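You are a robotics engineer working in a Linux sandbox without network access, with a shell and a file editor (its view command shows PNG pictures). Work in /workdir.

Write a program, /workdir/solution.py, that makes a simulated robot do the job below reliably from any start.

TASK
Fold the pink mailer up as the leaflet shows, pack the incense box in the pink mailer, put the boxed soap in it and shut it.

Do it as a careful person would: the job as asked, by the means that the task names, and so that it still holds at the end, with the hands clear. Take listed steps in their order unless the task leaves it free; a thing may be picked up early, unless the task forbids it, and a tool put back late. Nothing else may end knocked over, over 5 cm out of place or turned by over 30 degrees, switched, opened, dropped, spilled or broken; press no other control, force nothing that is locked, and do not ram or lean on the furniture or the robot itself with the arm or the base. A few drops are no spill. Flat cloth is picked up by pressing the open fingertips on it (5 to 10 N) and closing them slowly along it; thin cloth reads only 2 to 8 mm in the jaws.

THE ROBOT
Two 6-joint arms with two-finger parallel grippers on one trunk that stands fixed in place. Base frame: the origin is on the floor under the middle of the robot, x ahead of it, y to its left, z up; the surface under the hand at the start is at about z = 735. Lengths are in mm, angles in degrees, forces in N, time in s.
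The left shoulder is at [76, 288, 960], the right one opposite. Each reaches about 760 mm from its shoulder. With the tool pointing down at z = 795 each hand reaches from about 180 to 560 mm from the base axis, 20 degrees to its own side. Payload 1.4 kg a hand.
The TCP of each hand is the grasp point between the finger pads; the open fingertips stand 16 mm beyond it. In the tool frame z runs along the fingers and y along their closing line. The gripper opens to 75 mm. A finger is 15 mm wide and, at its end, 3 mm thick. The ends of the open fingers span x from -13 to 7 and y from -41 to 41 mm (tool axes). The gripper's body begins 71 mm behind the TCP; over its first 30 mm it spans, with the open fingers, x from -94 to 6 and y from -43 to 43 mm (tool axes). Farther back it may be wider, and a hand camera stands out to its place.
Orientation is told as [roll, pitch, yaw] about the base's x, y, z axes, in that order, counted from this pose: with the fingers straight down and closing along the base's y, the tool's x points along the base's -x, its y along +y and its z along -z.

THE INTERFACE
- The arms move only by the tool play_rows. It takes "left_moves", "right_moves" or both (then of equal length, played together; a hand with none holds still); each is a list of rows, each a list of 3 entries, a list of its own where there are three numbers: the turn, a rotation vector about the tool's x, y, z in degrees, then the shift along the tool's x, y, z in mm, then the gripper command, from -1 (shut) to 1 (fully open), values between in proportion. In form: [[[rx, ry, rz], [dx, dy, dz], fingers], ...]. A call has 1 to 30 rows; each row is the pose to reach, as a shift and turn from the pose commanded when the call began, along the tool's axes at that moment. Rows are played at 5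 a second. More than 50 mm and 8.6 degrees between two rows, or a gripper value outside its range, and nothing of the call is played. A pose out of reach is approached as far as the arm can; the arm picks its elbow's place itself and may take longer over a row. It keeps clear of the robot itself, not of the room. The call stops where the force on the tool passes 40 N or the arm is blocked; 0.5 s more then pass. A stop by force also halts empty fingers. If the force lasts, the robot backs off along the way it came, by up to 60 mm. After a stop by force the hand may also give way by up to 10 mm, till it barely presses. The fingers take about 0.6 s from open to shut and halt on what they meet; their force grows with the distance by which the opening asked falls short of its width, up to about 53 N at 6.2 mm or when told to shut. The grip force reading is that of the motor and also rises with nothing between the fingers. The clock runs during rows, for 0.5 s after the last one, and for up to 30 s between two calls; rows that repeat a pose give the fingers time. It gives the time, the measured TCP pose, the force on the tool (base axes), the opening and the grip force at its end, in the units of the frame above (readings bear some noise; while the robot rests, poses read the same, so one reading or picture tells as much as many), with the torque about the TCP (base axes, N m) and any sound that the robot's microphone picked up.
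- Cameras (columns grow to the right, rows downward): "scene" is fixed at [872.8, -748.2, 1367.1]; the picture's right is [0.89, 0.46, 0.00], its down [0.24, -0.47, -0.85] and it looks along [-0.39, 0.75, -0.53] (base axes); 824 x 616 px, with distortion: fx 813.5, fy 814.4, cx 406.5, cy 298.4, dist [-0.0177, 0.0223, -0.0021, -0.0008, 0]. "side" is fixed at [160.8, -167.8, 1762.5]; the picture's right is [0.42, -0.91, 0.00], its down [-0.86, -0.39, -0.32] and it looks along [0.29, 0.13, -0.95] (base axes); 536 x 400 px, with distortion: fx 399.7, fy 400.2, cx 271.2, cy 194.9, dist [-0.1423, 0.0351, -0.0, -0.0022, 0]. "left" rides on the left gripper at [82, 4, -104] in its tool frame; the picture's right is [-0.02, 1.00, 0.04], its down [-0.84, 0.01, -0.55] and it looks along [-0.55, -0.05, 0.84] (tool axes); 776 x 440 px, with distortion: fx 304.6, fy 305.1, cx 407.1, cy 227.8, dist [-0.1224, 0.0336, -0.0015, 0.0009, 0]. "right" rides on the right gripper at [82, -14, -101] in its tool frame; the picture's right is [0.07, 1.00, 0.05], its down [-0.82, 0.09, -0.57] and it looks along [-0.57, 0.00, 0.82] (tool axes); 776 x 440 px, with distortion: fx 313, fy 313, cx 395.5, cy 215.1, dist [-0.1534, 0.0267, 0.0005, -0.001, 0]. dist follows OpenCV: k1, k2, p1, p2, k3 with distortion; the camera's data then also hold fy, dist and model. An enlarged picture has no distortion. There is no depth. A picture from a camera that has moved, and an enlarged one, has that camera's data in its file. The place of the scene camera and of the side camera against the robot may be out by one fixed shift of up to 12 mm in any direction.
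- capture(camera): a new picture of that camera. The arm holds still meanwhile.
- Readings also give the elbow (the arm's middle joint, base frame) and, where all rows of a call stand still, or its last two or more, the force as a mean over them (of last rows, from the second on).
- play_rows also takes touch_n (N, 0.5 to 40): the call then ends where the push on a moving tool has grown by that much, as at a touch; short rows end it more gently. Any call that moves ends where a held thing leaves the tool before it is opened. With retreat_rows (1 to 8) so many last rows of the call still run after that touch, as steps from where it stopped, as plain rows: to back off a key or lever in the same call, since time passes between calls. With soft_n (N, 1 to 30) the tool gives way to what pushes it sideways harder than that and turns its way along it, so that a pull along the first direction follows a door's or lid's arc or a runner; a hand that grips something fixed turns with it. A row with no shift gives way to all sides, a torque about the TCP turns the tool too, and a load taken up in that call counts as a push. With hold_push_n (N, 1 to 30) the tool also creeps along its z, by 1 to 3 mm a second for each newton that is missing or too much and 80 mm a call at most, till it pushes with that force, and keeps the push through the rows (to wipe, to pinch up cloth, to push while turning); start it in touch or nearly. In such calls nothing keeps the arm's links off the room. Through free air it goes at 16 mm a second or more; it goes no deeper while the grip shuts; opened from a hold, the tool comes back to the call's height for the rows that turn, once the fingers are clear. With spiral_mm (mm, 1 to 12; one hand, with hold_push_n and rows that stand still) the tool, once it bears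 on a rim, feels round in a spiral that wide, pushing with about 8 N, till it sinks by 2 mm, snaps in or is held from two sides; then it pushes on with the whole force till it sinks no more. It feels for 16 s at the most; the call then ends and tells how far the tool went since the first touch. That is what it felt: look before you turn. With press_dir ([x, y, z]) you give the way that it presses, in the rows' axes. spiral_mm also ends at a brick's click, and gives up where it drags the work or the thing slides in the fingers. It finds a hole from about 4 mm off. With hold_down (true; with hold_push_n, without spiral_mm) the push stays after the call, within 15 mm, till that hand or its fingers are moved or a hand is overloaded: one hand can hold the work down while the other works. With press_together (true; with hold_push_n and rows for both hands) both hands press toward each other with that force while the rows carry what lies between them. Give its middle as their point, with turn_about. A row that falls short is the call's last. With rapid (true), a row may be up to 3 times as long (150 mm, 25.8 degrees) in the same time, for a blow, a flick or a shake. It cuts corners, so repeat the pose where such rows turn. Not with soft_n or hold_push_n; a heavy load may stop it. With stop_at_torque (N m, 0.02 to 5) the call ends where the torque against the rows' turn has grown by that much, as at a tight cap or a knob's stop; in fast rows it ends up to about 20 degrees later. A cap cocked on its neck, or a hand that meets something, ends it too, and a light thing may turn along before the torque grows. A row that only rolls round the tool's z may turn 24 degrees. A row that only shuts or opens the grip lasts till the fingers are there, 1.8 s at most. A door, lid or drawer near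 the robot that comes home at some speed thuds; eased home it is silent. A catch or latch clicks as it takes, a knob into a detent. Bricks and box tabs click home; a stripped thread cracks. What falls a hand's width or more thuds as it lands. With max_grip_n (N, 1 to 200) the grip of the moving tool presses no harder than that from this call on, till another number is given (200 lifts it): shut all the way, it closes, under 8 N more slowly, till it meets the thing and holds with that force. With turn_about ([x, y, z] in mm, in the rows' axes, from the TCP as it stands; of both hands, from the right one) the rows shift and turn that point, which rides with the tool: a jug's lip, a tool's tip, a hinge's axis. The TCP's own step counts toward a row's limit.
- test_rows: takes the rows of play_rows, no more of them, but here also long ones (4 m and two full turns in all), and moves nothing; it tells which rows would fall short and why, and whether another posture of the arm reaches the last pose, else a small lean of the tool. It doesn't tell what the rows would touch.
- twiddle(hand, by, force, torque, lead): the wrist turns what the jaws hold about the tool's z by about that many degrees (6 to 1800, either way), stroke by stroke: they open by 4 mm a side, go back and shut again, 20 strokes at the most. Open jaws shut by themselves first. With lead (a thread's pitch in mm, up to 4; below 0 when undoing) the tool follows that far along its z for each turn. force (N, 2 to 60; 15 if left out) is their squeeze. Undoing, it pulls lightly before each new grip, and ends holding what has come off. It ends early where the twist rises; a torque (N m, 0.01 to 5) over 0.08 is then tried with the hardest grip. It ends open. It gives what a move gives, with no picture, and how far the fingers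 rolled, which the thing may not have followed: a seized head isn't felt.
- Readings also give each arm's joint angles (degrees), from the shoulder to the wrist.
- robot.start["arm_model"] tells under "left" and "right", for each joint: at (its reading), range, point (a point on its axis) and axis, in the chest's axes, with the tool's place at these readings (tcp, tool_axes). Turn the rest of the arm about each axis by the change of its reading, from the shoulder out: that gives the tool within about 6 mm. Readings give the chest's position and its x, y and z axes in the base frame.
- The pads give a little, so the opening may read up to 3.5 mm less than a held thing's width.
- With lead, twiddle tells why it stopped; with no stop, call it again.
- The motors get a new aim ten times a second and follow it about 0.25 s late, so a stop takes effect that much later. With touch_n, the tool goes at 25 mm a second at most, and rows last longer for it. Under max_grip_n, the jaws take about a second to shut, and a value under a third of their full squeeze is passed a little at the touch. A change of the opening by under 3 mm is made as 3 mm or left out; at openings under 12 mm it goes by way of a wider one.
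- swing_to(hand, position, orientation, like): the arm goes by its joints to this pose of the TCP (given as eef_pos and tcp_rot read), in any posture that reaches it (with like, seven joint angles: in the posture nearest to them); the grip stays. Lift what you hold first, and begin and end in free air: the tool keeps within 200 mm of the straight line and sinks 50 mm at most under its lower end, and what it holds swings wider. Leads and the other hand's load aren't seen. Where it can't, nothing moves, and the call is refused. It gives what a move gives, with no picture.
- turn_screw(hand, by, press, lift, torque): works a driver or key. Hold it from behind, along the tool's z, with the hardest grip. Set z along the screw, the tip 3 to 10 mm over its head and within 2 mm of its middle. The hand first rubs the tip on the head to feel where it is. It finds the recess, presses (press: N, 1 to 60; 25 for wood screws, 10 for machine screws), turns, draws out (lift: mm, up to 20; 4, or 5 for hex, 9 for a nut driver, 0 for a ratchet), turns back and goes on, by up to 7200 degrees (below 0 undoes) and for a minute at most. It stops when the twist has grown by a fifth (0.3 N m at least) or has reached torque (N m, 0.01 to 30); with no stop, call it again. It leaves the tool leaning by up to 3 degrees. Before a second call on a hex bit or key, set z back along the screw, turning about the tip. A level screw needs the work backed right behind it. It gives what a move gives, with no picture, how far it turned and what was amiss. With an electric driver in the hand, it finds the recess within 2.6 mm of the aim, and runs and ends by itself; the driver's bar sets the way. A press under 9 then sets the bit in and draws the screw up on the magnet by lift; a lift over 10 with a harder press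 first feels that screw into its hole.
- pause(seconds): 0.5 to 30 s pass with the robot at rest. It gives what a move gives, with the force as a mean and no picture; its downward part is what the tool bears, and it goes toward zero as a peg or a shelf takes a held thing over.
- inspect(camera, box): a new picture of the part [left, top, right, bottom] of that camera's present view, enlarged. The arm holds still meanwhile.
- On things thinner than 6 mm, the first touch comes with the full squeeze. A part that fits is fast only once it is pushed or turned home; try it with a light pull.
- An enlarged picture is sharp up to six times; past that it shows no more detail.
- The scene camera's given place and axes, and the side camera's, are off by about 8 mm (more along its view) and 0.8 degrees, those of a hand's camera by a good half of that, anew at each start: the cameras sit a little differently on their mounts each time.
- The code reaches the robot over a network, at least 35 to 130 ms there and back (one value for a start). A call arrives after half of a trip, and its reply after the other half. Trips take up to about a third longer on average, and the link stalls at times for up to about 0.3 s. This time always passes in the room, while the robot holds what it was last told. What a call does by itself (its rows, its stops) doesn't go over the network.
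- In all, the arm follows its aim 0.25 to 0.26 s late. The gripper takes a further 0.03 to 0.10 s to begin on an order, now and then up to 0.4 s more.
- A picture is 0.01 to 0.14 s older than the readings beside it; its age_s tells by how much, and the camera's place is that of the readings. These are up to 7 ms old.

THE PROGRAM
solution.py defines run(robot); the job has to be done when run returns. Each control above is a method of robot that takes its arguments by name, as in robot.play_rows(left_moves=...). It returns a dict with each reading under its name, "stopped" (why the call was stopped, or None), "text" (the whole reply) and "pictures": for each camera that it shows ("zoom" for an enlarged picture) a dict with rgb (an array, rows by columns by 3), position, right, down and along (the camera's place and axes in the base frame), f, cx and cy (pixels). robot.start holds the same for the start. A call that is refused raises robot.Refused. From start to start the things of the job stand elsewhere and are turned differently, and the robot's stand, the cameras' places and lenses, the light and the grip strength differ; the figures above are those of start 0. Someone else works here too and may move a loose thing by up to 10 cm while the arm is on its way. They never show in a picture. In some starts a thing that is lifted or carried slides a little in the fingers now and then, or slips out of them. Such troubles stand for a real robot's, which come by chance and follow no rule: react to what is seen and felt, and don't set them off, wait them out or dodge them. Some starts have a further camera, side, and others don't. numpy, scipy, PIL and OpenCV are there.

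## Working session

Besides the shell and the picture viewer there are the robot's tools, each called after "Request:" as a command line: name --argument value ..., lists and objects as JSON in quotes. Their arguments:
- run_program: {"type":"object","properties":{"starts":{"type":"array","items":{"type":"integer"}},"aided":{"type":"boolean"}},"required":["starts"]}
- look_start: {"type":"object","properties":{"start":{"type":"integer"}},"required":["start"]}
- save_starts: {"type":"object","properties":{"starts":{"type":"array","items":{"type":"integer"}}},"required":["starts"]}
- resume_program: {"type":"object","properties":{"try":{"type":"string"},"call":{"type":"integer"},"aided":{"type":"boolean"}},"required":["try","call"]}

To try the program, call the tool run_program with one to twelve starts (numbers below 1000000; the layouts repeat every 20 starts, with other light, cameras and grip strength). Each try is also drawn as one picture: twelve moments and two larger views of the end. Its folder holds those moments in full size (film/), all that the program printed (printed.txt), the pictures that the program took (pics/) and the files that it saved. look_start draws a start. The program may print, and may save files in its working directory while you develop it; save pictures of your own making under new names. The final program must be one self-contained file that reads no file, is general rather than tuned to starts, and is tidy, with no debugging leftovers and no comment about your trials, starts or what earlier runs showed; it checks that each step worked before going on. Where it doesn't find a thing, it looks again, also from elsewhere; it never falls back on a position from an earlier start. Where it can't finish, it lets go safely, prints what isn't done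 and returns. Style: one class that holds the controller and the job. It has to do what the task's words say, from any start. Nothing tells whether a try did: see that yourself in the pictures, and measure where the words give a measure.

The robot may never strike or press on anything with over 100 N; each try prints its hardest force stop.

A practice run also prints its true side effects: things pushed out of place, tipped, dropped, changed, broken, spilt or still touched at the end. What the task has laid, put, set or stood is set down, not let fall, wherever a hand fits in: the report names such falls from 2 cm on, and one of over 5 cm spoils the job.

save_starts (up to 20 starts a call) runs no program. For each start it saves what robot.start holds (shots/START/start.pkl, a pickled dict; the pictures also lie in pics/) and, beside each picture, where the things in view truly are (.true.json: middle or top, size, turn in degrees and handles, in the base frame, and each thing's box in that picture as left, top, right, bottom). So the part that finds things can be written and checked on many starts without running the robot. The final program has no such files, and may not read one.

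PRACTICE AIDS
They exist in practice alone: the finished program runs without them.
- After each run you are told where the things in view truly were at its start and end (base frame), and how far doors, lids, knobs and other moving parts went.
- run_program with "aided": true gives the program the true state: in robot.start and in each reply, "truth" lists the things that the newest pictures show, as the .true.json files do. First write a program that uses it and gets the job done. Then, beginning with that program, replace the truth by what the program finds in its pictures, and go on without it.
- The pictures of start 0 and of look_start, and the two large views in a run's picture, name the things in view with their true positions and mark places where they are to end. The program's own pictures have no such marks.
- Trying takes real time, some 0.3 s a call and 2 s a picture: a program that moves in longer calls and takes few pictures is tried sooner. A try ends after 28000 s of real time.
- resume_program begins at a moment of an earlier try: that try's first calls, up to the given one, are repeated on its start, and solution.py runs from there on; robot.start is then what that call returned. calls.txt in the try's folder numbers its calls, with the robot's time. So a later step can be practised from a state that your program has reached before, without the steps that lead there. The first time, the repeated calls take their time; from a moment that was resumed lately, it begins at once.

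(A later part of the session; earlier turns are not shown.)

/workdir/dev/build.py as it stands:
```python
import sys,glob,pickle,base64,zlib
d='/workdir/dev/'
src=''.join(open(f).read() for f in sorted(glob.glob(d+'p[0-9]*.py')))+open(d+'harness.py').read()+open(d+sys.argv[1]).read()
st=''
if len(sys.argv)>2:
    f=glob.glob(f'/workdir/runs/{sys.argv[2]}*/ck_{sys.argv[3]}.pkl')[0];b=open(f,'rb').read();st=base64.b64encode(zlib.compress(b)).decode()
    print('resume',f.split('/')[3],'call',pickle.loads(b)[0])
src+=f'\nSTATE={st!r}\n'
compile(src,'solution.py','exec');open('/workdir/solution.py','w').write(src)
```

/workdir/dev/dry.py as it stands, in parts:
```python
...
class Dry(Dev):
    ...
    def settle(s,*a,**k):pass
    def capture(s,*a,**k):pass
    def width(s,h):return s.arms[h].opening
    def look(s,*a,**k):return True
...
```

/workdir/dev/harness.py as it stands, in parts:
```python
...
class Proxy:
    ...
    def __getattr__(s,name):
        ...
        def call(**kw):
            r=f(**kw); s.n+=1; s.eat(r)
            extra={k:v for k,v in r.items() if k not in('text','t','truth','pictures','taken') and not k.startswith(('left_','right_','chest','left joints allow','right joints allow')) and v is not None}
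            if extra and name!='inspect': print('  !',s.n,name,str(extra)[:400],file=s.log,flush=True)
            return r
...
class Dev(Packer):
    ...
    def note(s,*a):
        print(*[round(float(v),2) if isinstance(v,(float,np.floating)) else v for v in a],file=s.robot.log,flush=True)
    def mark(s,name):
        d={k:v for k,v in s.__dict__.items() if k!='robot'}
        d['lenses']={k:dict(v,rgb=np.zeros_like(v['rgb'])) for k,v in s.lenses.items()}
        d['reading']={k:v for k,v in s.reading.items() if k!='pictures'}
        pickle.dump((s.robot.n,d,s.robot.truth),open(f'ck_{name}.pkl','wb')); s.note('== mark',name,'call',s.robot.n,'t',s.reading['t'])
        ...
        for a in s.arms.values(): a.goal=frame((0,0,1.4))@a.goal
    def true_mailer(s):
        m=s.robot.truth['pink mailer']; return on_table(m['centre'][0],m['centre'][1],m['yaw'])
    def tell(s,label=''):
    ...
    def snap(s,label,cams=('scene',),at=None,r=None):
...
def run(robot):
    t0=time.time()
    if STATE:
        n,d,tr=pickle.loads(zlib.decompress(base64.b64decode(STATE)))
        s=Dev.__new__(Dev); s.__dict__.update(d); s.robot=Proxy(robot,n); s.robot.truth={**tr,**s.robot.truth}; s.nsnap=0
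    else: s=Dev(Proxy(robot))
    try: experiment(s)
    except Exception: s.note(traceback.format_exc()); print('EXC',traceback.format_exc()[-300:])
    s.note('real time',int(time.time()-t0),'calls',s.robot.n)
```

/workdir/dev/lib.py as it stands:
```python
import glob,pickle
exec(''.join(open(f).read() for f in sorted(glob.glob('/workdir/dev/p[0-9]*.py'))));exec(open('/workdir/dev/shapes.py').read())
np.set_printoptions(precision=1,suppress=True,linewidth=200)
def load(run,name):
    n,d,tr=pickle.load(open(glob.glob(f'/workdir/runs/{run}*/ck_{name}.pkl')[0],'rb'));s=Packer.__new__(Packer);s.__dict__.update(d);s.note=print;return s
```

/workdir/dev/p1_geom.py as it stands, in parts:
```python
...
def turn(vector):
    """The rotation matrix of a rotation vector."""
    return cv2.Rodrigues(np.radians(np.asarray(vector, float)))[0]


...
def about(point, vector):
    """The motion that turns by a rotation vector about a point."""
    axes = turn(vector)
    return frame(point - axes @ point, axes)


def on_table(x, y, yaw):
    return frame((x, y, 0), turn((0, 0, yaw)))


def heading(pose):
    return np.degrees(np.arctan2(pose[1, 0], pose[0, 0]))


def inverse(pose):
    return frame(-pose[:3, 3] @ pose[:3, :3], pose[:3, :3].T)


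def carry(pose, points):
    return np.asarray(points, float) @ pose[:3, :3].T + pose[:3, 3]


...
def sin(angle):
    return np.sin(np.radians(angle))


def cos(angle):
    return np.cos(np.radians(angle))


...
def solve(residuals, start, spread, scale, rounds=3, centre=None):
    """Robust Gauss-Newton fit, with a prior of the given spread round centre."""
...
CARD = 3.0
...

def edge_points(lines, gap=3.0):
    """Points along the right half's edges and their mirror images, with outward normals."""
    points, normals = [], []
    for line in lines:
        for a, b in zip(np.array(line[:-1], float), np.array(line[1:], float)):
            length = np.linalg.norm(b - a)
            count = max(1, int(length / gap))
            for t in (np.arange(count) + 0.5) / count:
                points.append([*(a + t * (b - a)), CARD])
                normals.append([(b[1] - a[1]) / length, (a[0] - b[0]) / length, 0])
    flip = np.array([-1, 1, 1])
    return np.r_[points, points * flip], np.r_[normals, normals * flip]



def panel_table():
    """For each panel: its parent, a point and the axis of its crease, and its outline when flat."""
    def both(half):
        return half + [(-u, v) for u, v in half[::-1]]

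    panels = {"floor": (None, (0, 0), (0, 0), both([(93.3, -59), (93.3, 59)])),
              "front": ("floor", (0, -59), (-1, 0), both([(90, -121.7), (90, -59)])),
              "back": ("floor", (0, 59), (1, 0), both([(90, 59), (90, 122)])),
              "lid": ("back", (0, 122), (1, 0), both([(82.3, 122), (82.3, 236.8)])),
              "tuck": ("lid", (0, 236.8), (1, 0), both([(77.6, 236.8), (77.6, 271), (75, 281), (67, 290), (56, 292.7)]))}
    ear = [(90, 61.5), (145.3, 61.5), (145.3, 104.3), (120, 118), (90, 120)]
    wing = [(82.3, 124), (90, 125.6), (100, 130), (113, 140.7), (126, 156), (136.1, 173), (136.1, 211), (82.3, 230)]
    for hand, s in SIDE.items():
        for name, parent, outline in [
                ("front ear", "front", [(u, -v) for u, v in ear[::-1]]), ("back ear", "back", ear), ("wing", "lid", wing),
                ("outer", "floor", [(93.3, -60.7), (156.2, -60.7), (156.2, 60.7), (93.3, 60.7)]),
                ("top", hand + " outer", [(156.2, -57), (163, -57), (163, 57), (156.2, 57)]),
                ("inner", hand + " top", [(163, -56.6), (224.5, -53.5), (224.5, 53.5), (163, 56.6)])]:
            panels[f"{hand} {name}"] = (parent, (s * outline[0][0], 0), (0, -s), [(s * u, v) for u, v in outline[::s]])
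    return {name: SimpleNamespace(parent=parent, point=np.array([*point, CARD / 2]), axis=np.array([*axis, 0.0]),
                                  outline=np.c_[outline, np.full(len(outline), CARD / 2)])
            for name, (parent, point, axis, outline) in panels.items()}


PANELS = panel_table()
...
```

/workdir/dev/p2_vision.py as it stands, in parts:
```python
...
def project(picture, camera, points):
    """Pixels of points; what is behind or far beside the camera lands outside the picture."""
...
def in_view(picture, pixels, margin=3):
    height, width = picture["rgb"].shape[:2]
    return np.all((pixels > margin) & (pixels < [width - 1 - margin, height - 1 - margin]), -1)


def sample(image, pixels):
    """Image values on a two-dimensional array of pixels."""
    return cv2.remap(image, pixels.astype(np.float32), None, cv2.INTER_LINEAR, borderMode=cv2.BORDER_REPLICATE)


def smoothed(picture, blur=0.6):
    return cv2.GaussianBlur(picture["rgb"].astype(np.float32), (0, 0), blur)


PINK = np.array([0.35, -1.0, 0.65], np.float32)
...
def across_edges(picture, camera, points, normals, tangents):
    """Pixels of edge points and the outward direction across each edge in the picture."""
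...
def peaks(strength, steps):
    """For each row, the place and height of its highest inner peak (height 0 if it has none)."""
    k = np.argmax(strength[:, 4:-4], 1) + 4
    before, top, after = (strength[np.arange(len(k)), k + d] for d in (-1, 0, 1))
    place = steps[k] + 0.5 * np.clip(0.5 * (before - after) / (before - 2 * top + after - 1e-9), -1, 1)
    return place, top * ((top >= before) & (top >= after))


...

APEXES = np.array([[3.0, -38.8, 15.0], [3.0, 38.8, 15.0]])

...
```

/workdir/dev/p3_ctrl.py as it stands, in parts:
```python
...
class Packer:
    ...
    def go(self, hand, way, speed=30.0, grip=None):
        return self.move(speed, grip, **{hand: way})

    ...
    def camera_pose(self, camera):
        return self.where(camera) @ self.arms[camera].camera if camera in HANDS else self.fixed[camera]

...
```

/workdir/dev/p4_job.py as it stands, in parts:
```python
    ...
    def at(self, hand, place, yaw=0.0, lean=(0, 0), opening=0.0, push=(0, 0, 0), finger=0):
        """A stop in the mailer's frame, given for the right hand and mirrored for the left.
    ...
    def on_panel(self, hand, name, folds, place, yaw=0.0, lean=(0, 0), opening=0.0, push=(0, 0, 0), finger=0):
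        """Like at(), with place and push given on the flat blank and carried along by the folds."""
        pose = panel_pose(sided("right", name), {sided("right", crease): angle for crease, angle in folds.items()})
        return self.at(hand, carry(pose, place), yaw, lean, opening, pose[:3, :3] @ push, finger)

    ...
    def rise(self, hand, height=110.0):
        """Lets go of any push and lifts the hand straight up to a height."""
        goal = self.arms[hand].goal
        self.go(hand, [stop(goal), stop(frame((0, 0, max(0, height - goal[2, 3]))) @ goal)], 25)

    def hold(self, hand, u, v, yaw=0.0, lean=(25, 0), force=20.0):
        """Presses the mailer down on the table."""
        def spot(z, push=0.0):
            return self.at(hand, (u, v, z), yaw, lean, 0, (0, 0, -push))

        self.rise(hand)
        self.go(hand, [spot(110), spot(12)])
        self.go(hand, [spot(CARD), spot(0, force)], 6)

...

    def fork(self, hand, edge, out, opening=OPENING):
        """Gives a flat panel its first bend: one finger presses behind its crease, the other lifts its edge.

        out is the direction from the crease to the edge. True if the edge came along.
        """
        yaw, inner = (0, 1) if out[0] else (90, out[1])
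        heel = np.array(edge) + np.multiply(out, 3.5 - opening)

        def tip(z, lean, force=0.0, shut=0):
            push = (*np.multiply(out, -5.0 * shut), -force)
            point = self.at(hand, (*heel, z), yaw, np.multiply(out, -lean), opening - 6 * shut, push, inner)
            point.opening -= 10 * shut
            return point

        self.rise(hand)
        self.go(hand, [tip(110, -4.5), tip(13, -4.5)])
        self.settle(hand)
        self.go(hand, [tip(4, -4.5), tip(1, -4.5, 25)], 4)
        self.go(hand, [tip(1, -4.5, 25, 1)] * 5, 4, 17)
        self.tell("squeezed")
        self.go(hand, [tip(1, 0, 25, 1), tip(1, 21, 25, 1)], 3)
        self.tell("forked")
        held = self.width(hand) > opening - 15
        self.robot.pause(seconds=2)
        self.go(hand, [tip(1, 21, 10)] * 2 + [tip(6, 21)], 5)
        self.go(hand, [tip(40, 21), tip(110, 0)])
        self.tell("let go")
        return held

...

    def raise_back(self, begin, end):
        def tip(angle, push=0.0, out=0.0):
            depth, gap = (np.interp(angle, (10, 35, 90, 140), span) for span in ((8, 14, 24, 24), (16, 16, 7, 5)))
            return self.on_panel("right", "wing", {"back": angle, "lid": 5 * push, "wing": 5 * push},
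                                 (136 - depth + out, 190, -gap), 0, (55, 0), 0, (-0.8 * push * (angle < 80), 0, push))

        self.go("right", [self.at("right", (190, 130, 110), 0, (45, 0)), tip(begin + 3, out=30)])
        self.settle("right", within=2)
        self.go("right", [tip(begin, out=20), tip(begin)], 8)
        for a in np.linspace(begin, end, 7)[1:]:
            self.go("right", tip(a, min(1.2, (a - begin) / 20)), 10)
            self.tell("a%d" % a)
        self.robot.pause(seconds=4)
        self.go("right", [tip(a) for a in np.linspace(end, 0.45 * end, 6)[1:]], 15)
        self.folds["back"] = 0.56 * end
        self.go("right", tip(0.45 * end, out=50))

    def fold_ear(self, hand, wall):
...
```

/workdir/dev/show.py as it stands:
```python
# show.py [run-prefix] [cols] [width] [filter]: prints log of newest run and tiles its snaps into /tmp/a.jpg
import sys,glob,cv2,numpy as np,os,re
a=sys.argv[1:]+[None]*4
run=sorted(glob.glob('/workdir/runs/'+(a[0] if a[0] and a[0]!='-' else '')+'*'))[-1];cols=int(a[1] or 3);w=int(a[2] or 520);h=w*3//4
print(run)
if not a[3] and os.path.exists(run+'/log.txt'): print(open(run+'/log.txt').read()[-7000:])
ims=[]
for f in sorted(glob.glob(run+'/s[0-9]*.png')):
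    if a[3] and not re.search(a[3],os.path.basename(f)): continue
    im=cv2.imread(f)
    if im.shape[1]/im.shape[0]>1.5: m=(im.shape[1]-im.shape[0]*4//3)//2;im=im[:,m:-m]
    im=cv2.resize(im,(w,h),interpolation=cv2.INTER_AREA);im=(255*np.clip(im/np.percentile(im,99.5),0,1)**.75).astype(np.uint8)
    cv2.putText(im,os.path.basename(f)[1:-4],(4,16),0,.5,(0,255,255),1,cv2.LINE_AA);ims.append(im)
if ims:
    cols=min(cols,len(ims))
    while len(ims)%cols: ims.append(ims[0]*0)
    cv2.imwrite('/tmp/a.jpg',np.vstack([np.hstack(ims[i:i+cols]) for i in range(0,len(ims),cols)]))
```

Request:
resume_program --try "025_start14" --call 96 --aided true

```text
start 14: the program ran to its end; ended at 295 s after 96 calls; force stops 0; side effects: mailer left side is still touched; picture: runs/029_start14/film.png
truly, at the start (base frame, mm): pink mailer middle [419.0, -46.0, 745.0], turned -113.0 degrees; incense box middle [421.0, 310.0, 753.0], turned -90.0 degrees; pink mailer inside top [422.0, -47.0, 747.0], turned -113.0 degrees; boxed soap middle [439.0, -341.0, 754.0], turned -99.0 degrees; pink mailer left front ear middle [383.0, 96.0, 745.0], turned to -0.0 degrees (shut 90.0, open 0.0); pink mailer front wall middle [336.0, -10.0, 745.0], turned to 0.0 degrees (shut 90.0, open 0.0); pink mailer left outer wall middle [468.0, 69.0, 745.0], turned to -0.0 degrees (shut 90.0, open 0.0); pink mailer left wall top middle [482.0, 101.0, 745.0], turned to 0.0 degrees (shut 90.0, open 0.0); pink mailer left inner wall middle [496.0, 133.0, 745.0], turned to 0.0 degrees (shut 90.0, open 0.0); pink mailer right front ear middle [291.0, -117.0, 745.0], turned to -0.0 degrees (shut 90.0, open 0.0); pink mailer left back ear middle [547.0, 26.0, 745.0], turned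 to 0.0 degrees (shut 90.0, open 0.0); pink mailer back wall middle [502.0, -82.0, 745.0], turned to -0.0 degrees (shut 90.0, open 0.0); pink mailer right outer wall middle [369.0, -160.0, 745.0], turned to -0.0 degrees (shut 90.0, open 0.0); pressing board middle [466.0, 69.0, 638.0], turned -89.0 degrees; pink mailer right wall top middle [355.0, -192.0, 745.0], turned to 0.0 degrees (shut 90.0, open 0.0); pink mailer right back ear middle [454.0, -188.0, 745.0], turned to 0.0 degrees (shut 90.0, open 0.0)
truly, at the end (base frame, mm): pink mailer middle [392.0, -3.0, 745.0], turned -92.0 degrees; incense box middle [421.0, 310.0, 753.0], turned -90.0 degrees; pink mailer inside top [396.0, -3.0, 747.0], turned -92.0 degrees; boxed soap middle [439.0, -341.0, 754.0], turned -99.0 degrees; pink mailer left wall top middle [397.0, 157.0, 745.0], turned to 0.5 degrees (shut 90.0, open 0.0); pink mailer left inner wall middle [398.0, 191.0, 745.0], turned to -0.0 degrees (shut 90.0, open 0.0); pink mailer left outer wall middle [396.0, 122.0, 745.0], turned to -0.1 degrees (shut 90.0, open 0.0); pink mailer left front ear middle [307.0, 116.0, 750.0], turned to 0.0 degrees (shut 90.0, open 0.0); pink mailer left back ear middle [484.0, 110.0, 745.0], turned to 0.0 degrees (shut 90.0, open 0.0); pink mailer right inner wall middle [385.0, -197.0, 745.0], turned to -0.0 degrees (shut 90.0, open 0.0); pink mailer right wall top middle [386.0, -163.0, 745.0], turned to 0.0 degrees (shut 90.0, open 0.0); pink mailer right outer wall middle [388.0, -128.0, 745.0], turned to -0.0 degrees (shut 90.0, open 0.0); pink mailer right front ear middle [299.0, -116.0, 750.0], turned to 0.0 degrees (shut 90.0, open 0.0); pink mailer front wall middle [302.0, 0.0, 750.0], turned to 9.0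 degrees (shut 90.0, open 0.0); pink mailer right back ear middle [477.0, -122.0, 745.0], turned to 0.0 degrees (shut 90.0, open 0.0); pink mailer back wall middle [482.0, -6.0, 745.0], turned to -0.0 degrees (shut 90.0, open 0.0)
truly, parts that move: pink mailer left front ear turns from 90 (shut) to 0 (open) degrees: -0 at the start, -0 to -0 on the way, 0 at the end; pink mailer front wall turns from 90 (shut) to 0 (open) degrees: 0 at the start, 0 to 27 on the way, 9 at the end; pink mailer left outer wall turns from 90 (shut) to 0 (open) degrees: -0 at the start, -0.1 to 0.2 on the way, -0.1 at the end; pink mailer left wall top turns from 90 (shut) to 0 (open) degrees: 0 at the start, 0 to 0.5 on the way, 0.5 at the end; pink mailer left inner wall turns from 90 (shut) to 0 (open) degrees: 0 at the start, 0 to 0 on the way, -0 at the end; pink mailer right front ear turns from 90 (shut) to 0 (open) degrees: -0 at the start, -0 to -0 on the way, 0 at the end; pink mailer left back ear turns from 90 (shut) to 0 (open) degrees: 0 at the start, 0 to 0 on the way, 0 at the end; pink mailer back wall turns from 90 (shut) to 0 (open) degrees: -0 at the start, -0 to -0 on the way, -0 at the end
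```

```bash
cd /workdir; python3 dev/show.py - 2 600
```

```text
/workdir/runs/029_start14
squeezed [383, -1, 745] y-95 t0 | R 30.3,-89.1,-2.6 e 0.3,-4.6,-0.9 F 0,-3,25 w71.4 g11
forked [384, -1, 745] y-95 t0 F:24 | R 30.4,-84.9,10.9 e 0.4,-2.5,-2.4 F -2,-4,22 w62.2 g8
let go [386, -1, 745] y-95 t0 F:8 | R 30.8,-89.0,109.2 e 0.8,-1.3,-0.8 F 0,-0,0 w75.0 g0
True
a20 F:18 | L -48.5,7.8,-1.0 e -0.5,-2.2,-1.0 F -1,2,22 w0.0 g41 | R 61.1,-85.0,23.2 e -0.9,1.8,0.8 F 1,-4,-1 w60.7 g2
a30 [387, -2, 745] y-95 t0 F:27 | R 61.7,-80.6,32.2 e -1.0,1.9,-0.2 F -1,-3,-5 w60.7 g2
a45 [392, -3, 745] y-92 t0 F:9 | L -48.2,10.3,-0.9 e -0.2,0.3,-0.9 F 0,1,18 w0.0 g41 | R 63.8,-64.0,46.6 e 1.1,8.1,2.9 F 0,-0,-1 w60.5 g0
a60 | R 56.6,-38.7,58.0 e -5.9,20.5,9.6 F 1,-0,-0 w60.5 g0
a80 | R 57.6,-18.2,56.7 e -4.6,22.0,8.0 F 1,-1,0 w60.5 g0
a100 | R 58.1,-0.5,51.0 e -3.9,22.2,5.2 F 1,-2,-0 w60.5 g0
a120 | R 59.9,12.0,43.7 e -2.1,19.9,2.7 F 1,-1,0 w60.5 g0
a142 | R 60.6,21.1,29.7 e -1.4,15.8,-0.5 F 0,-1,1 w60.5 g0
front | R 63.1,-51.6,112.1 e 0.7,3.0,2.1 F 1,0,-1 w60.5 g0
== mark front call 123 t 169.6
squeezed | L -47.0,-32.3,-0.3 e -2.0,-4.3,-0.3 F -2,0,23 w0.0 g41 | R 98.4,89.9,-3.2 e -3.6,7.4,-1.5 F -0,0,21 w58.8 g1
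forked | R 100.6,80.9,7.1 e -1.4,0.6,-6.2 F -1,7,19 w57.5 g0
let go | R 102.0,86.2,109.5 e -0.0,0.6,-0.5 F 2,-4,-1 w75.0 g0
False
== mark b1 call 139 t 199.7
a17 | R 124.1,186.0,26.7 e -2.9,-2.7,-0.7 F 0,1,-1 w0.0 g0
a26 | R 121.2,178.8,54.1 e -4.2,-2.6,2.7 F -0,1,-1 w0.0 g0
a35 | R 117.1,165.7,77.4 e -6.5,-4.9,5.1 F 1,4,-0 w0.0 g0
a44 | R 116.7,152.1,93.6 e -5.1,-5.1,4.0 F 1,-1,1 w0.0 g0
a53 | R 114.6,135.2,108.6 e -5.5,-5.9,3.9 F 0,4,-0 w0.0 g0
a62 | R 113.3,116.5,119.8 e -4.9,-6.2,3.1 F 0,4,-1 w0.0 g0
b2 | R 175.0,184.1,47.8 e 1.3,1.1,0.4 F 1,4,-0 w0.0 g0
== mark b2 call 150 t 221.2
a47 | L -152.9,-17.3,-0.9 e -2.9,-2.3,-0.9 F 0,-1,24 w0.0 g41 | R 117.5,149.6,95.9 e -3.5,-4.2,2.6 F -1,4,-1 w0.0 g0
a66 | R 114.1,107.9,124.1 e -3.4,-6.1,3.0 F -0,2,-1 w0.0 g0
a85 | R 111.0,62.7,131.4 e -2.8,-6.7,-0.9 F 0,3,-0 w0.0 g0
a104 | R 110.8,18.8,126.4 e -1.9,-6.2,-1.8 F 0,1,-0 w0.0 g0
a123 | R 112.6,-20.6,106.2 e -0.0,-5.6,-3.5 F -0,1,-0 w0.0 g0
a142 | R 114.6,-52.1,75.4 e 2.1,-5.6,-3.7 F 0,0,-0 w0.0 g0
back | R 165.7,128.8,116.0 e -1.1,0.7,2.5 F 1,2,0 w0.0 g0
== mark back call 167 t 253.4
a0 | R 131.0,60.0,25.6 e -1.0,-8.1,-1.7 F -0,-2,-2 w0.0 g0
a30 | R 126.5,33.7,26.1 e -2.1,-8.2,-2.4 F 0,1,-1 w0.0 g0
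a60 | R 112.8,19.7,28.6 e -2.1,-5.7,-0.5 F -0,2,-1 w0.0 g0
a90 | R 92.1,17.4,32.5 e -2.4,-0.6,2.6 F 0,1,-1 w0.0 g0
a115 | R 74.8,27.5,36.1 e -1.5,4.3,2.3 F 0,-0,1 w0.0 g0
a145 | R 57.8,46.8,37.5 e -0.4,8.2,3.1 F 0,0,0 w0.0 g0
ear | R 179.1,24.0,99.3 e 2.3,0.7,0.0 F -0,-0,-1 w0.0 g0
a0 | R 130.8,-58.2,29.2 e -1.2,9.9,1.9 F -0,-1,0 w0.0 g0
a30 | R 127.2,-32.2,30.6 e -1.5,9.7,2.1 F 0,-1,0 w0.0 g0
a60 | R 112.3,-19.9,31.2 e -2.6,5.5,2.1 F 0,-1,-1 w0.0 g0
a90 | R 91.5,-16.1,32.5 e -3.0,1.9,2.5 F 0,-0,1 w0.0 g0
a115 | R 73.4,-26.0,34.5 e -2.9,-2.8,0.7 F 0,0,-0 w0.0 g0
a145 | R 58.3,-45.7,31.7 e 0.1,-7.2,-2.7 F -0,0,-0 w0.0 g0
ear | R 178.0,-21.5,98.4 e 1.1,1.9,-0.8 F -1,0,-1 w0.0 g0
ears
== mark ears call 192 t 294.7
real time 265 calls 192
```

```bash
cd /workdir; python3 - <<'E'
s=open('dev/p1_geom.py').read()
s=s.replace('"floor": (None, (0, 0), (0, 0),','"floor": (None, (0, 59), (-1, 0),')
a=s.index('def edge_points');b=s.index('def panel_table')
s=s[:a]+'''def along(lines, gap):
    """Points along lines that run anticlockwise round the card, with outward normals."""
    points, normals = [], []
    for line in lines:
        for a, b in zip(np.array(line[:-1], float), np.array(line[1:], float)):
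            length = np.linalg.norm(b - a)
            count = max(1, int(length / gap))
            for t in (np.arange(count) + 0.5) / count:
                points.append([*(a + t * (b - a)), CARD])
                normals.append([(b[1] - a[1]) / length, (a[0] - b[0]) / length, 0])
    return np.array(points), np.array(normals)


def edge_points(lines, gap=3.0):
    """Like along(), for the right half's edges and their mirror images."""
    return [np.r_[half, half * (-1, 1, 1)] for half in along(lines, gap)]


'''+s[b:]
s=s.replace('''np.full(len(outline), CARD / 2)])
''','''np.full(len(outline), CARD / 2)],
                                  rim=along([outline + outline[:1]], 3.0))
''')
open('dev/p1_geom.py','w').write(s)
s=open('dev/p2_vision.py').read()
a=s.index('APEXES =')
s=s[:a]+'''def panel_poses(state):
    """Every panel's pose in the table frame; the state holds x, y, yaw and the folds."""
    poses = {None: on_table(state["x"], state["y"], state["yaw"])}
    for name, panel in PANELS.items():
        poses[name] = poses[panel.parent] @ about(panel.point, panel.axis * state.get(name, 0))
    return poses


def silhouette(view, poses):
    mask = np.zeros(view.pink.shape, np.uint8)
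    for name, panel in PANELS.items():
        pixels = project(view.picture, view.camera, carry(poses[name], panel.rim[0] - (0, 0, CARD / 2)))
        cv2.fillPoly(mask, [np.round(8 * pixels).astype(np.int32)], 1, shift=3)
    return mask


def new_view(picture, camera):
    colours = smoothed(picture, 0.8)
    return SimpleNamespace(picture=picture, camera=camera, pink=np.log(colours + 12) @ PINK, light=colours.sum(2))


def outline_matches(view, poses, reach):
    """Points of the mailer's outline, by panel, with the edges that the picture shows near them."""
    faces = {name: panel.rim[0] * (1, 1, carry(inverse(poses[name]), view.camera[:3, 3])[2] > 0)
             for name, panel in PANELS.items()}
    points = np.concatenate([carry(poses[name], face) for name, face in faces.items()])
    normals, tangents = (np.concatenate([panel.rim[1] @ (poses[name][:3, :3] @ turn((0, 0, angle))).T
                                         for name, panel in PANELS.items()]) for angle in (0, 90))
    pixels, across = across_edges(view.picture, view.camera, points, normals, tangents)
    covered = sample(silhouette(view, poses), np.array([pixels + k * across for k in (-3, 4, 7)]))
    expected = in_view(view.picture, pixels) & np.all(covered.T == (1, 0, 0), 1)
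    steps = np.arange(-reach - 2, reach + 2.1, 0.5)
    profile = sample(view.pink, pixels[:, None] + across[:, None] * steps[:, None])
    place, height = peaks(-2 * gaussian_filter1d(profile, 1.5, axis=1, order=1), steps)
    found = pixels + across * place[:, None]
    inside, outside = sample(view.light, np.array([found - 2 * across, found + 7 * across]))
    good = expected & (height > 0.018) & (outside > 0.6 * inside)
    return SimpleNamespace(view=view, faces=faces, good=good, found=found[good], across=across[good])


def fit_mailer(views, state, spread, reaches=(25, 15, 8, 5, 3)):
    """Refines those values of the state that spread names; also counts the outline points that agree."""
    centre = np.array([state.get(name, 0.0) for name in spread], float)
    values = centre

    def poses_at(x):
        return panel_poses({**state, **dict(zip(spread, x))})

    def misses(x):
        poses, result = poses_at(x), []
        for match in matches:
            points = np.concatenate([carry(poses[name], face) for name, face in match.faces.items()])[match.good]
            result.append(np.sum((project(match.view.picture, match.view.camera, points) - match.found) * match.across, 1))
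        return np.concatenate(result)

    for reach in reaches:
        matches = [outline_matches(view, poses_at(values), reach) for view in views]
        values = solve(misses, values, np.array(list(spread.values())) / 4, max(1, reach / 5), 2, centre)
    return {**state, **dict(zip(spread, values))}, int(np.sum(np.abs(misses(values)) < 1.5))


'''+s[a:]
open('dev/p2_vision.py','w').write(s)

s=open('dev/p4_job.py').read()
a=s.index('    def fork(');b=s.index('    def raise_back')
s=s[:a]+'''    def look(self, *cameras, **loose):
        """Updates the mailer's place, and the folds that are loose by so many degrees, from new pictures."""
        views = [new_view(self.capture(camera), self.camera_pose(camera)) for camera in cameras]
        state = dict(self.folds, x=self.mailer[0, 3], y=self.mailer[1, 3], yaw=heading(self.mailer))
        state, agreeing = fit_mailer(views, state, dict(loose, x=10, y=10, yaw=5))
        self.note("look", agreeing, {k: round(float(state[k]), 1) for k in ("x", "y", "yaw", *loose)})
        self.mailer = on_table(*(state.pop(key) for key in ("x", "y", "yaw")))
        self.folds = state

    def fork(self, hand, heel, out, opening, expected, angle):
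        """Bends a panel up: one finger presses at heel, behind its crease, the other lifts its edge.

        out is the direction to the edge. Gives the edge's distance from heel, or None if it slipped.
        """
        yaw, inner = (0, 1) if out[0] else (90, out[1])

        def tip(z, lean, force=0.0, width=None):
            push = (*np.multiply(out, -3.0 if width else 0), -force)
            point = self.at(hand, (*heel, z), yaw, np.multiply(out, -lean), width or opening, push, inner)
            point.opening -= 12 if width else 0
            return point

        self.rise(hand)
        self.go(hand, tip(110, -4.5))
        self.look(hand, floor=10, front=20, back=20)
        self.go(hand, tip(13, -4.5))
        self.settle(hand)
        self.go(hand, [tip(4, -4.5), tip(1, -4.5, 19)], 4)
        self.go(hand, [tip(1, -4.5, 19, expected)] * 6, 4, 12)
        width = self.width(hand)
        self.tell("squeezed")
        self.go(hand, [tip(1, 0, 19, width), tip(1, 25, 17, width)], 3)
        self.tell("half")
        self.go(hand, tip(1, angle, 14, width), 3)
        self.tell("forked")
        held = self.width(hand) > width - 9
        self.robot.pause(seconds=2)
        self.go(hand, [tip(1, angle, 5)] * 2 + [tip(6, angle)], 5)
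        self.go(hand, [tip(40, angle - 15), tip(110, 0)])
        self.tell("let go")
        return width if held else None

    def raise_front(self):
        def tip(angle, push=0.0, out=0.0):
            lean = np.interp(angle, (45, 90), (20, 0))
            slant = max(0, 90 - lean - angle)
            return self.on_panel("right", "front", {"front": angle}, (62, 20 * cos(slant) - 121.7 - out, -20 * sin(slant)),
                                 90, (8, -lean), 60, (0, push * sin(slant), push), 1)

        begin = self.folds["front"] - 6
        self.go("right", [self.at("right", (62, -130, 110), 90, (0, 0), 60, finger=1), tip(begin, out=12)])
        self.go("right", tip(begin), 5)
        for a in np.linspace(begin, 142, 8)[1:]:
            self.go("right", tip(a, 3), 6)
            self.tell("a%d" % a)
        self.robot.pause(seconds=4)
        self.go("right", [tip(a) for a in (120, 100, 80, 65)], 12)
        self.folds["front"] = 80
        self.rise("right")

'''+s[b:]
s=s.replace("lean=(25, 0), force=20.0","lean=(25, 0), force=30.0")
open('dev/p4_job.py','w').write(s)
s=open('dev/dry.py').read()
s=s.replace("def width(s,h):return s.arms[h].opening","def width(s,h):return s.arms[h].opening+12")
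open('dev/dry.py','w').write(s)
s=open('dev/harness.py').read()
s=s.replace("    def true_mailer(s):","""    def need(s,name,low):
        if not hasattr(s,'dry'):
            s.capture('scene')
            if s.robot.truth['pink mailer '+name]['now']<low: s.snap('fail!'); raise RuntimeError(name)
    def true_mailer(s):""").replace("s.note(traceback.format_exc());","s.note(traceback.format_exc()[-500:]);")
open('dev/harness.py','w').write(s)
E
cat > /tmp/t.py <<'E'
exec(open('/workdir/dev/lib.py').read())
import time
for f in sorted(glob.glob('/workdir/runs/028*/s00[1256]*.png')):
    d=pickle.load(open(f[:-3]+'pkl','rb'));p=dict(d['pic'],rgb=cv2.imread(f)[:,:,::-1]);m=d['mailer']
    t=time.time();st,n=fit_mailer([new_view(p,d['pose'])],dict(x=m[0,3]+6,y=m[1,3]-5,yaw=heading(m)+2),dict(x=10,y=10,yaw=5,front=20))
    print(f[-22:],n,np.array(list(st.values())),m[:2,3],heading(m).round(1),round(time.time()-t,2))
E
python3 /tmp/t.py
cat > dev/e.py <<'E'
def experiment(s):
    for k in range(3):
        if s.fork('right',(104,59),(0,1),64,60,45): break
    s.folds['back']=22; s.need('back wall',12); s.mark('b1')
    s.folds['front']=0
    for k in range(3):
        w=s.fork('right',(30,-58),(0,-1),68,63*cos(s.folds['front']),41)
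        if w: s.folds['front']=0.55*(s.folds['front']+42)
    s.need('front wall',20); s.mark('f1')
    s.go("right", s.at("right", (120, -90, 130), 90, (10, 0), 60))
    s.hold("left", 45, 10); s.look('right',front=20,back=20,floor=10)
    s.raise_front(); s.tell('front'); s.need('front wall',60); s.mark('front')
    s.go('right',s.at('right',(120,0,130),90)); s.hold('left',45,-28,0,(25,-10)); s.look('right',front=20,back=20)
    s.raise_back(12,62); s.tell('b2'); s.need('back wall',28); s.mark('b2')
    s.hold("left", 150, -15, 0, (35, 0))
    s.raise_back(28,142); s.snap('back'); s.need('back wall',60); s.mark('back')
    s.fold_ear('right','back'); s.fold_ear('right','front'); s.snap('ears',('scene','right')); s.mark('ears')
E
python3 dev/build.py e.py 025 over; python3 dev/dry.py 20 3
```

```text
14/s001_down_right.png 108 [368.   -6.  -95.6  -5.9] [373.3  -5.8] -95.3 0.11
14/s002_down_scene.png 0 [379.3 -10.8 -93.3   0. ] [373.3  -5.8] -95.3 0.09
14/s005_down_right.png 84 [364.5  -4.6 -94.6  -5. ] [373.3  -5.8] -95.3 0.07
14/s006_down_scene.png 28 [375.  -11.9 -94.8   5.4] [373.3  -5.8] -95.3 0.09
resume 025_start14 call 96
fork:735<experiment:936 :: R~front 1 f+ @5/6
fork:738<experiment:936 :: R~front 1 f+ @1/2
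fork:735<experiment:936 :: R~front 0 f+ @0/6
fork:738<experiment:936 :: R~front 0 f+ @1/2
fork:740<experiment:936 :: R~front 1 f+ @0/1
fold_ear:796<experiment:946 :: ik right -4 [ 15.  32. 139. -22.  59. 116.] @0/1
fold_ear:796<experiment:946 :: ik right -5 [ 17.  34. 132. -18.  60. 116.] @0/1
fold_ear:799<experiment:946 :: ik right -4 [ 16.  33. 135. -20.  60. 116.] @0/3
dry: rows 587 calls 96
```

Request:
resume_program --try "025_start14" --call 96 --aided true

```text
start 14: the program ran to its end; ended at 194 s after 48 calls; force stops 1, the hardest at 40 N; side effects: none; picture: runs/030_start14/film.png
truly, at the start (base frame, mm): pink mailer middle [419.0, -46.0, 745.0], turned -113.0 degrees; incense box middle [421.0, 310.0, 753.0], turned -90.0 degrees; pink mailer inside top [422.0, -47.0, 747.0], turned -113.0 degrees; boxed soap middle [439.0, -341.0, 754.0], turned -99.0 degrees; pink mailer left front ear middle [383.0, 96.0, 745.0], turned to -0.0 degrees (shut 90.0, open 0.0); pink mailer front wall middle [336.0, -10.0, 745.0], turned to 0.0 degrees (shut 90.0, open 0.0); pink mailer left outer wall middle [468.0, 69.0, 745.0], turned to -0.0 degrees (shut 90.0, open 0.0); pink mailer left wall top middle [482.0, 101.0, 745.0], turned to 0.0 degrees (shut 90.0, open 0.0); pink mailer left inner wall middle [496.0, 133.0, 745.0], turned to 0.0 degrees (shut 90.0, open 0.0); pink mailer right front ear middle [291.0, -117.0, 745.0], turned to -0.0 degrees (shut 90.0, open 0.0); pink mailer left back ear middle [547.0, 26.0, 745.0], turned to 0.0 degrees (shut 90.0, open 0.0); pink mailer back wall middle [502.0, -82.0, 745.0], turned to -0.0 degrees (shut 90.0, open 0.0); pink mailer right outer wall middle [369.0, -160.0,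 745.0], turned to -0.0 degrees (shut 90.0, open 0.0); pressing board middle [466.0, 69.0, 638.0], turned -89.0 degrees; pink mailer right wall top middle [355.0, -192.0, 745.0], turned to 0.0 degrees (shut 90.0, open 0.0); pink mailer right back ear middle [454.0, -188.0, 745.0], turned to 0.0 degrees (shut 90.0, open 0.0)
truly, at the end (base frame, mm): pink mailer middle [377.0, 1.0, 745.0], turned -95.0 degrees; incense box middle [421.0, 310.0, 753.0], turned -90.0 degrees; pink mailer inside top [381.0, 0.0, 747.0], turned -95.0 degrees; boxed soap middle [439.0, -341.0, 754.0], turned -99.0 degrees; pink mailer right back ear middle [455.0, -123.0, 745.0], turned to -0.0 degrees (shut 90.0, open 0.0); pink mailer right lid wing middle [546.0, -121.0, 745.0], turned to 0.6 degrees (shut 90.0, open 0.0); pink mailer right outer wall middle [365.0, -124.0, 745.0], turned to 0.1 degrees (shut 90.0, open 0.0); pink mailer back wall middle [467.0, -8.0, 745.0], turned to 0.0 degrees (shut 90.0, open 0.0); pink mailer right wall top middle [362.0, -158.0, 745.0], turned to 0.0 degrees (shut 90.0, open 0.0); pink mailer right inner wall middle [359.0, -192.0, 745.0], turned to 0.0 degrees (shut 90.0, open 0.0); pink mailer lid middle [556.0, -16.0, 745.0], turned to -0.0 degrees (shut 90.0, open 0.0); pink mailer right front ear middle [277.0, -106.0, 745.0], turned to 0.1 degrees (shut 90.0, open 0.0); pink mailer tuck flap middle [641.0, -25.0, 745.0], turned to 0.3 degrees (shut 90.0, open 0.0); pink mailer front wall middle [287.0, 9.0, 745.0], turned to 0.1 degrees (shut 90.0, open 0.0); pink mailer left back ear middle [477.0, 108.0, 745.0], turned to -0.0 degrees (shut 90.0, open 0.0); pink mailer left lid wing middle [567.0, 88.0, 745.0], turned to 0.0 degrees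 (shut 90.0, open 0.0)
truly, parts that move: pink mailer left front ear turns from 90 (shut) to 0 (open) degrees: -0 at the start, -0 to -0 on the way, 0 at the end; pink mailer front wall turns from 90 (shut) to 0 (open) degrees: 0 at the start, 0 to 0.1 on the way, 0.1 at the end; pink mailer left outer wall turns from 90 (shut) to 0 (open) degrees: -0 at the start, -0 to -0 on the way, -0 at the end; pink mailer left wall top turns from 90 (shut) to 0 (open) degrees: 0 at the start, 0 to 0 on the way, 0 at the end; pink mailer left inner wall turns from 90 (shut) to 0 (open) degrees: 0 at the start, 0 to 0 on the way, 0 at the end; pink mailer right front ear turns from 90 (shut) to 0 (open) degrees: -0 at the start, -0 to 0.1 on the way, 0.1 at the end; pink mailer left back ear turns from 90 (shut) to 0 (open) degrees: 0 at the start, 0 to 0 on the way, -0 at the end; pink mailer back wall turns from 90 (shut) to 0 (open) degrees: -0 at the start, -0 to 0.1 on the way, 0 at the end
EXC                      ~~~~~~^^^^^^^^^^^^^^^^
  File "solution.py", line 891, in need
    if s.robot.truth['pink mailer '+name]['now']<low: s.snap('fail!'); raise RuntimeError(name)
                                                                       ^^^^^^^^^^^^^^^^^^^^^^^^
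RuntimeError: back wall
```

```bash
cd /workdir; python3 dev/show.py - 2 600
```

```text
/workdir/runs/030_start14
look 398 {'x': 371.4, 'y': -4.4, 'yaw': -95.2, 'floor': 0.1, 'front': 0.6, 'back': -0.0}
  ! 105 play_rows {'stopped': 'stopped in row 9 (right hand): the force on the tool passed its limit at 40 N (the readings are from after the stop); the commanded pose is now the measured one', 'stops so far': '1, the hardest at 40 N', 'stopped in row 9 (right hand)': 'the force on the tool passed its limit at 40 N (the readings are from after the stop); the commanded pose is now the measured one'}
  ! 106 swing_to {'stops so far': '1, the hardest at 40 N'}
  ! 107 play_rows {'stops so far': '1, the hardest at 40 N'}
squeezed [382, 0, 745] y-96 t0 | R 102.1,90.2,-3.4 e -1.9,1.3,-2.1 F 0,2,17 w50.2 g9
  ! 108 play_rows {'stops so far': '1, the hardest at 40 N'}
half [382, 0, 745] y-95 t0 | R 103.7,78.6,7.2 e -0.3,-3.2,-4.4 F 0,4,14 w37.4 g0
  ! 109 play_rows {'stops so far': '1, the hardest at 40 N'}
forked [380, 0, 745] y-96 t0 | R 104.4,71.3,11.6 e 0.4,-5.5,-7.2 F -0,4,11 w37.4 g0
  ! 110 pause {'stops so far': '1, the hardest at 40 N'}
  ! 111 play_rows {'stops so far': '1, the hardest at 40 N'}
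  ! 112 play_rows {'stops so far': '1, the hardest at 40 N'}
let go | R 105.0,90.0,110.4 e 1.0,-1.0,0.4 F 2,-2,-1 w63.8 g0
  ! 113 play_rows {'stops so far': '1, the hardest at 40 N'}
  ! 114 play_rows {'stops so far': '1, the hardest at 40 N'}
look 400 {'x': 367.1, 'y': -3.1, 'yaw': -96.1, 'floor': 0.3, 'front': 0.6, 'back': -0.1}
  ! 116 play_rows {'stops so far': '1, the hardest at 40 N'}
  ! 117 play_rows {'stops so far': '1, the hardest at 40 N'}
  ! 118 play_rows {'stops so far': '1, the hardest at 40 N'}
  ! 119 play_rows {'stops so far': '1, the hardest at 40 N'}
  ! 120 play_rows {'stops so far': '1, the hardest at 40 N'}
  ! 121 play_rows {'stops so far': '1, the hardest at 40 N'}
  ! 122 play_rows {'stops so far': '1, the hardest at 40 N'}
squeezed [381, 0, 745] y-96 t0 | R 102.5,93.0,-2.8 e -1.5,4.1,-1.5 F -1,2,14 w53.8 g10
  ! 123 play_rows {'stops so far': '1, the hardest at 40 N'}
half [380, 0, 745] y-95 t0 | R 103.5,81.3,7.4 e -0.5,-2.1,-5.0 F 0,3,14 w40.3 g0
  ! 124 play_rows {'stops so far': '1, the hardest at 40 N'}
forked [379, 0, 745] y-96 t0 | R 103.1,74.6,13.0 e -0.9,-3.4,-7.0 F -1,4,12 w40.1 g0
  ! 125 pause {'stops so far': '1, the hardest at 40 N'}
  ! 126 play_rows {'stops so far': '1, the hardest at 40 N'}
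  ! 127 play_rows {'stops so far': '1, the hardest at 40 N'}
let go | R 104.5,92.7,111.9 e 0.5,1.7,1.9 F 1,-3,-1 w64.3 g0
  ! 128 play_rows {'stops so far': '1, the hardest at 40 N'}
  ! 129 play_rows {'stops so far': '1, the hardest at 40 N'}
look 394 {'x': 366.4, 'y': -2.8, 'yaw': -95.7, 'floor': 0.1, 'front': 1.0, 'back': -0.1}
  ! 131 play_rows {'stops so far': '1, the hardest at 40 N'}
  ! 132 play_rows {'stops so far': '1, the hardest at 40 N'}
  ! 133 play_rows {'stops so far': '1, the hardest at 40 N'}
  ! 134 play_rows {'stops so far': '1, the hardest at 40 N'}
  ! 135 play_rows {'stops so far': '1, the hardest at 40 N'}
  ! 136 play_rows {'stops so far': '1, the hardest at 40 N'}
  ! 137 play_rows {'stops so far': '1, the hardest at 40 N'}
squeezed [379, 0, 745] y-95 t0 | R 104.1,91.4,-3.2 e 0.1,2.5,-1.8 F 1,2,14 w53.5 g9
  ! 138 play_rows {'stops so far': '1, the hardest at 40 N'}
half | R 105.4,79.8,7.6 e 1.4,-3.4,-4.7 F -1,4,14 w41.4 g0
  ! 139 play_rows {'stops so far': '1, the hardest at 40 N'}
forked [377, 1, 745] y-95 t0 | R 105.2,73.6,13.2 e 1.2,-4.3,-6.7 F 0,4,13 w41.2 g0
  ! 140 pause {'stops so far': '1, the hardest at 40 N'}
  ! 141 play_rows {'stops so far': '1, the hardest at 40 N'}
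  ! 142 play_rows {'stops so far': '1, the hardest at 40 N'}
let go | R 106.3,90.1,108.0 e 2.3,-0.9,-2.0 F 2,-4,0 w64.3 g0
fail!
st):
  File "solution.py", line 927, in run
    try: experiment(s)
         ~~~~~~~~~~^^^
  File "solution.py", line 933, in experiment
    s.folds['back']=22; s.need('back wall',12); s.mark('b1')
                        ~~~~~~^^^^^^^^^^^^^^^^
  File "solution.py", line 891, in need
    if s.robot.truth['pink mailer '+name]['now']<low: s.snap('fail!'); raise RuntimeError(name)
                                                                       ^^^^^^^^^^^^^^^^^^^^^^^^
RuntimeError: back wall

real time 84 calls 144
```

```bash
cd /workdir; sed -i "s/if k not in('text','t','truth','pictures','taken')/if k not in('text','t','truth','pictures','taken','stops so far') and not k.startswith('stopped in')/; s/str(extra)\[:400\]/str(extra)[:130]/" dev/harness.py
python3 - <<'E'
s=open('dev/p4_job.py').read()
a=s.index('    def fork(');b=s.index('    def raise_front')
s=s[:a]+'''    def fork(self, hand, heel, out, opening, expected, angle):
        """Bends a panel up: one finger presses at heel, behind its crease, the other lifts its edge.

        out is the direction to the edge. Gives the edge's distance from heel, or None if it slipped.
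        """
        yaw, inner = (0, 1) if out[0] else (90, out[1])
        force = 27 if angle < 30 else 19

        def tip(z, lean, share=0.0, width=None):
            push = share * force * np.r_[np.multiply(out, -0.22 if width else 0), -1]
            point = self.at(hand, (*heel, z), yaw, np.multiply(out, -lean), width or opening, push, inner)
            point.opening -= 14 if width else 0
            return point

        self.rise(hand)
        self.go(hand, tip(110, -4.5))
        self.look(hand, floor=10, front=20, back=20)
        self.go(hand, tip(13, -4.5))
        self.settle(hand, within=1.0)
        self.tell("over")
        self.go(hand, [tip(4, -4.5), tip(1, -4.5, 1)], 4)
        self.go(hand, [tip(1, -4.5, 1, expected)] * 5, 4, 0.6 * force)
        width = self.width(hand)
        self.tell("squeezed")
        self.go(hand, [tip(1, 0, 1, width), tip(1, angle / 2, 1, width)], 3)
        self.tell("half")
        self.go(hand, tip(1, angle, cos(angle), width), 3)
        self.tell("forked")
        held = self.width(hand) > width - 11
        self.robot.pause(seconds=3)
        self.go(hand, [tip(1, angle, 0.2)] * 2 + [tip(6, angle)], 5)
        self.go(hand, [tip(40, 22), tip(110, 0)])
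        self.tell("let go")
        return width if held else None

'''+s[b:]
open('dev/p4_job.py','w').write(s)
s=open('dev/e.py').read()
a=s.index('    for k');b=s.index("    s.need('front wall',20)")
s=s[:a]+'''    s.fork('right',(104,48),(0,1),75,70,23); s.need('back wall',5); s.mark('b0')
    s.fork('right',(106,48),(0,1),75,70,42)
    s.folds['back']=25; s.need('back wall',5); s.mark('b1')
    for k in range(3):
        s.folds['front']=(0,12,30)[k]
        w=s.fork('right',(30,-51),(0,-1),75,7+63*cos(s.folds['front']),41 if k else 23)
    s.folds['front']=40
'''+s[b:]
open('dev/e.py','w').write(s)
E
python3 dev/build.py e.py 025 over; python3 dev/dry.py 20 3 | grep -v "R~front\|fold_ear"
```

```text
resume 025_start14 call 96
dry: rows 627 calls 105
```

Request:
resume_program --try "025_start14" --call 96 --aided true

```text
start 14: the program ran to its end; ended at 292 s after 105 calls; force stops 1, the hardest at 40 N; side effects: mailer is still touched; picture: runs/031_start14/film.png
truly, at the start (base frame, mm): pink mailer middle [419.0, -46.0, 745.0], turned -113.0 degrees; incense box middle [421.0, 310.0, 753.0], turned -90.0 degrees; pink mailer inside top [422.0, -47.0, 747.0], turned -113.0 degrees; boxed soap middle [439.0, -341.0, 754.0], turned -99.0 degrees; pink mailer left front ear middle [383.0, 96.0, 745.0], turned to -0.0 degrees (shut 90.0, open 0.0); pink mailer front wall middle [336.0, -10.0, 745.0], turned to 0.0 degrees (shut 90.0, open 0.0); pink mailer left outer wall middle [468.0, 69.0, 745.0], turned to -0.0 degrees (shut 90.0, open 0.0); pink mailer left wall top middle [482.0, 101.0, 745.0], turned to 0.0 degrees (shut 90.0, open 0.0); pink mailer left inner wall middle [496.0, 133.0, 745.0], turned to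 0.0 degrees (shut 90.0, open 0.0); pink mailer right front ear middle [291.0, -117.0, 745.0], turned to -0.0 degrees (shut 90.0, open 0.0); pink mailer left back ear middle [547.0, 26.0, 745.0], turned to 0.0 degrees (shut 90.0, open 0.0); pink mailer back wall middle [502.0, -82.0, 745.0], turned to -0.0 degrees (shut 90.0, open 0.0); pink mailer right outer wall middle [369.0, -160.0, 745.0], turned to -0.0 degrees (shut 90.0, open 0.0); pressing board middle [466.0, 69.0, 638.0], turned -89.0 degrees; pink mailer right wall top middle [355.0, -192.0, 745.0], turned to 0.0 degrees (shut 90.0, open 0.0); pink mailer right back ear middle [454.0, -188.0, 745.0], turned to 0.0 degrees (shut 90.0, open 0.0)
truly, at the end (base frame, mm): pink mailer middle [369.0, -1.0, 745.0], turned -94.0 degrees; incense box middle [421.0, 310.0, 753.0], turned -90.0 degrees; pink mailer inside top [373.0, -1.0, 747.0], turned -94.0 degrees; boxed soap middle [439.0, -341.0, 754.0], turned -99.0 degrees; pink mailer front wall middle [302.0, 3.0, 775.0], turned to 75.8 degrees (shut 90.0, open 0.0); pink mailer left front ear middle [310.0, 119.0, 774.0], turned to 0.0 degrees (shut 90.0, open 0.0); pink mailer right lid wing middle [529.0, -116.0, 800.0], turned to 15.3 degrees (shut 90.0, open 0.0); pink mailer left outer wall middle [377.0, 124.0, 745.0], turned to 0.1 degrees (shut 90.0, open 0.0); pink mailer left wall top middle [379.0, 159.0, 745.0], turned to -0.0 degrees (shut 90.0, open 0.0); pink mailer right back ear middle [448.0, -122.0, 758.0], turned to 1.1 degrees (shut 90.0, open 0.0); pink mailer back wall middle [457.0, -7.0, 758.0], turned to 23.6 degrees (shut 90.0, open 0.0); pink mailer left back ear middle [463.0, 109.0, 757.0], turned to 0.0 degrees (shut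 90.0, open 0.0); pink mailer left inner wall middle [381.0, 193.0, 745.0], turned to -0.0 degrees (shut 90.0, open 0.0); pink mailer right front ear middle [295.0, -113.0, 774.0], turned to 0.1 degrees (shut 90.0, open 0.0); pink mailer right outer wall middle [361.0, -126.0, 745.0], turned to 0.0 degrees (shut 90.0, open 0.0); pink mailer lid middle [537.0, -12.0, 794.0], turned to 0.6 degrees (shut 90.0, open 0.0)
truly, parts that move: pink mailer left front ear turns from 90 (shut) to 0 (open) degrees: -0 at the start, -0 to -0 on the way, 0 at the end; pink mailer front wall turns from 90 (shut) to 0 (open) degrees: 0 at the start, 0 to 132.6 on the way, 75.8 at the end; pink mailer left outer wall turns from 90 (shut) to 0 (open) degrees: -0 at the start, -0 to 0.4 on the way, 0.1 at the end; pink mailer left wall top turns from 90 (shut) to 0 (open) degrees: 0 at the start, 0 to 0 on the way, -0 at the end; pink mailer left inner wall turns from 90 (shut) to 0 (open) degrees: 0 at the start, 0 to 0 on the way, -0 at the end; pink mailer right front ear turns from 90 (shut) to 0 (open) degrees: -0 at the start, -0 to 0.5 on the way, 0.1 at the end; pink mailer left back ear turns from 90 (shut) to 0 (open) degrees: 0 at the start, 0 to 0 on the way, 0 at the end; pink mailer back wall turns from 90 (shut) to 0 (open) degrees: -0 at the start, -0 to 50.4 on the way, 23.6 at the end
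EXC                      ~~~~~~^^^^^^^^^^^^^^^^
  File "solution.py", line 893, in need
    if s.robot.truth['pink mailer '+name]['now']<low: s.snap('fail!'); raise RuntimeError(name)
                                                                       ^^^^^^^^^^^^^^^^^^^^^^^^
RuntimeError: back wall
```

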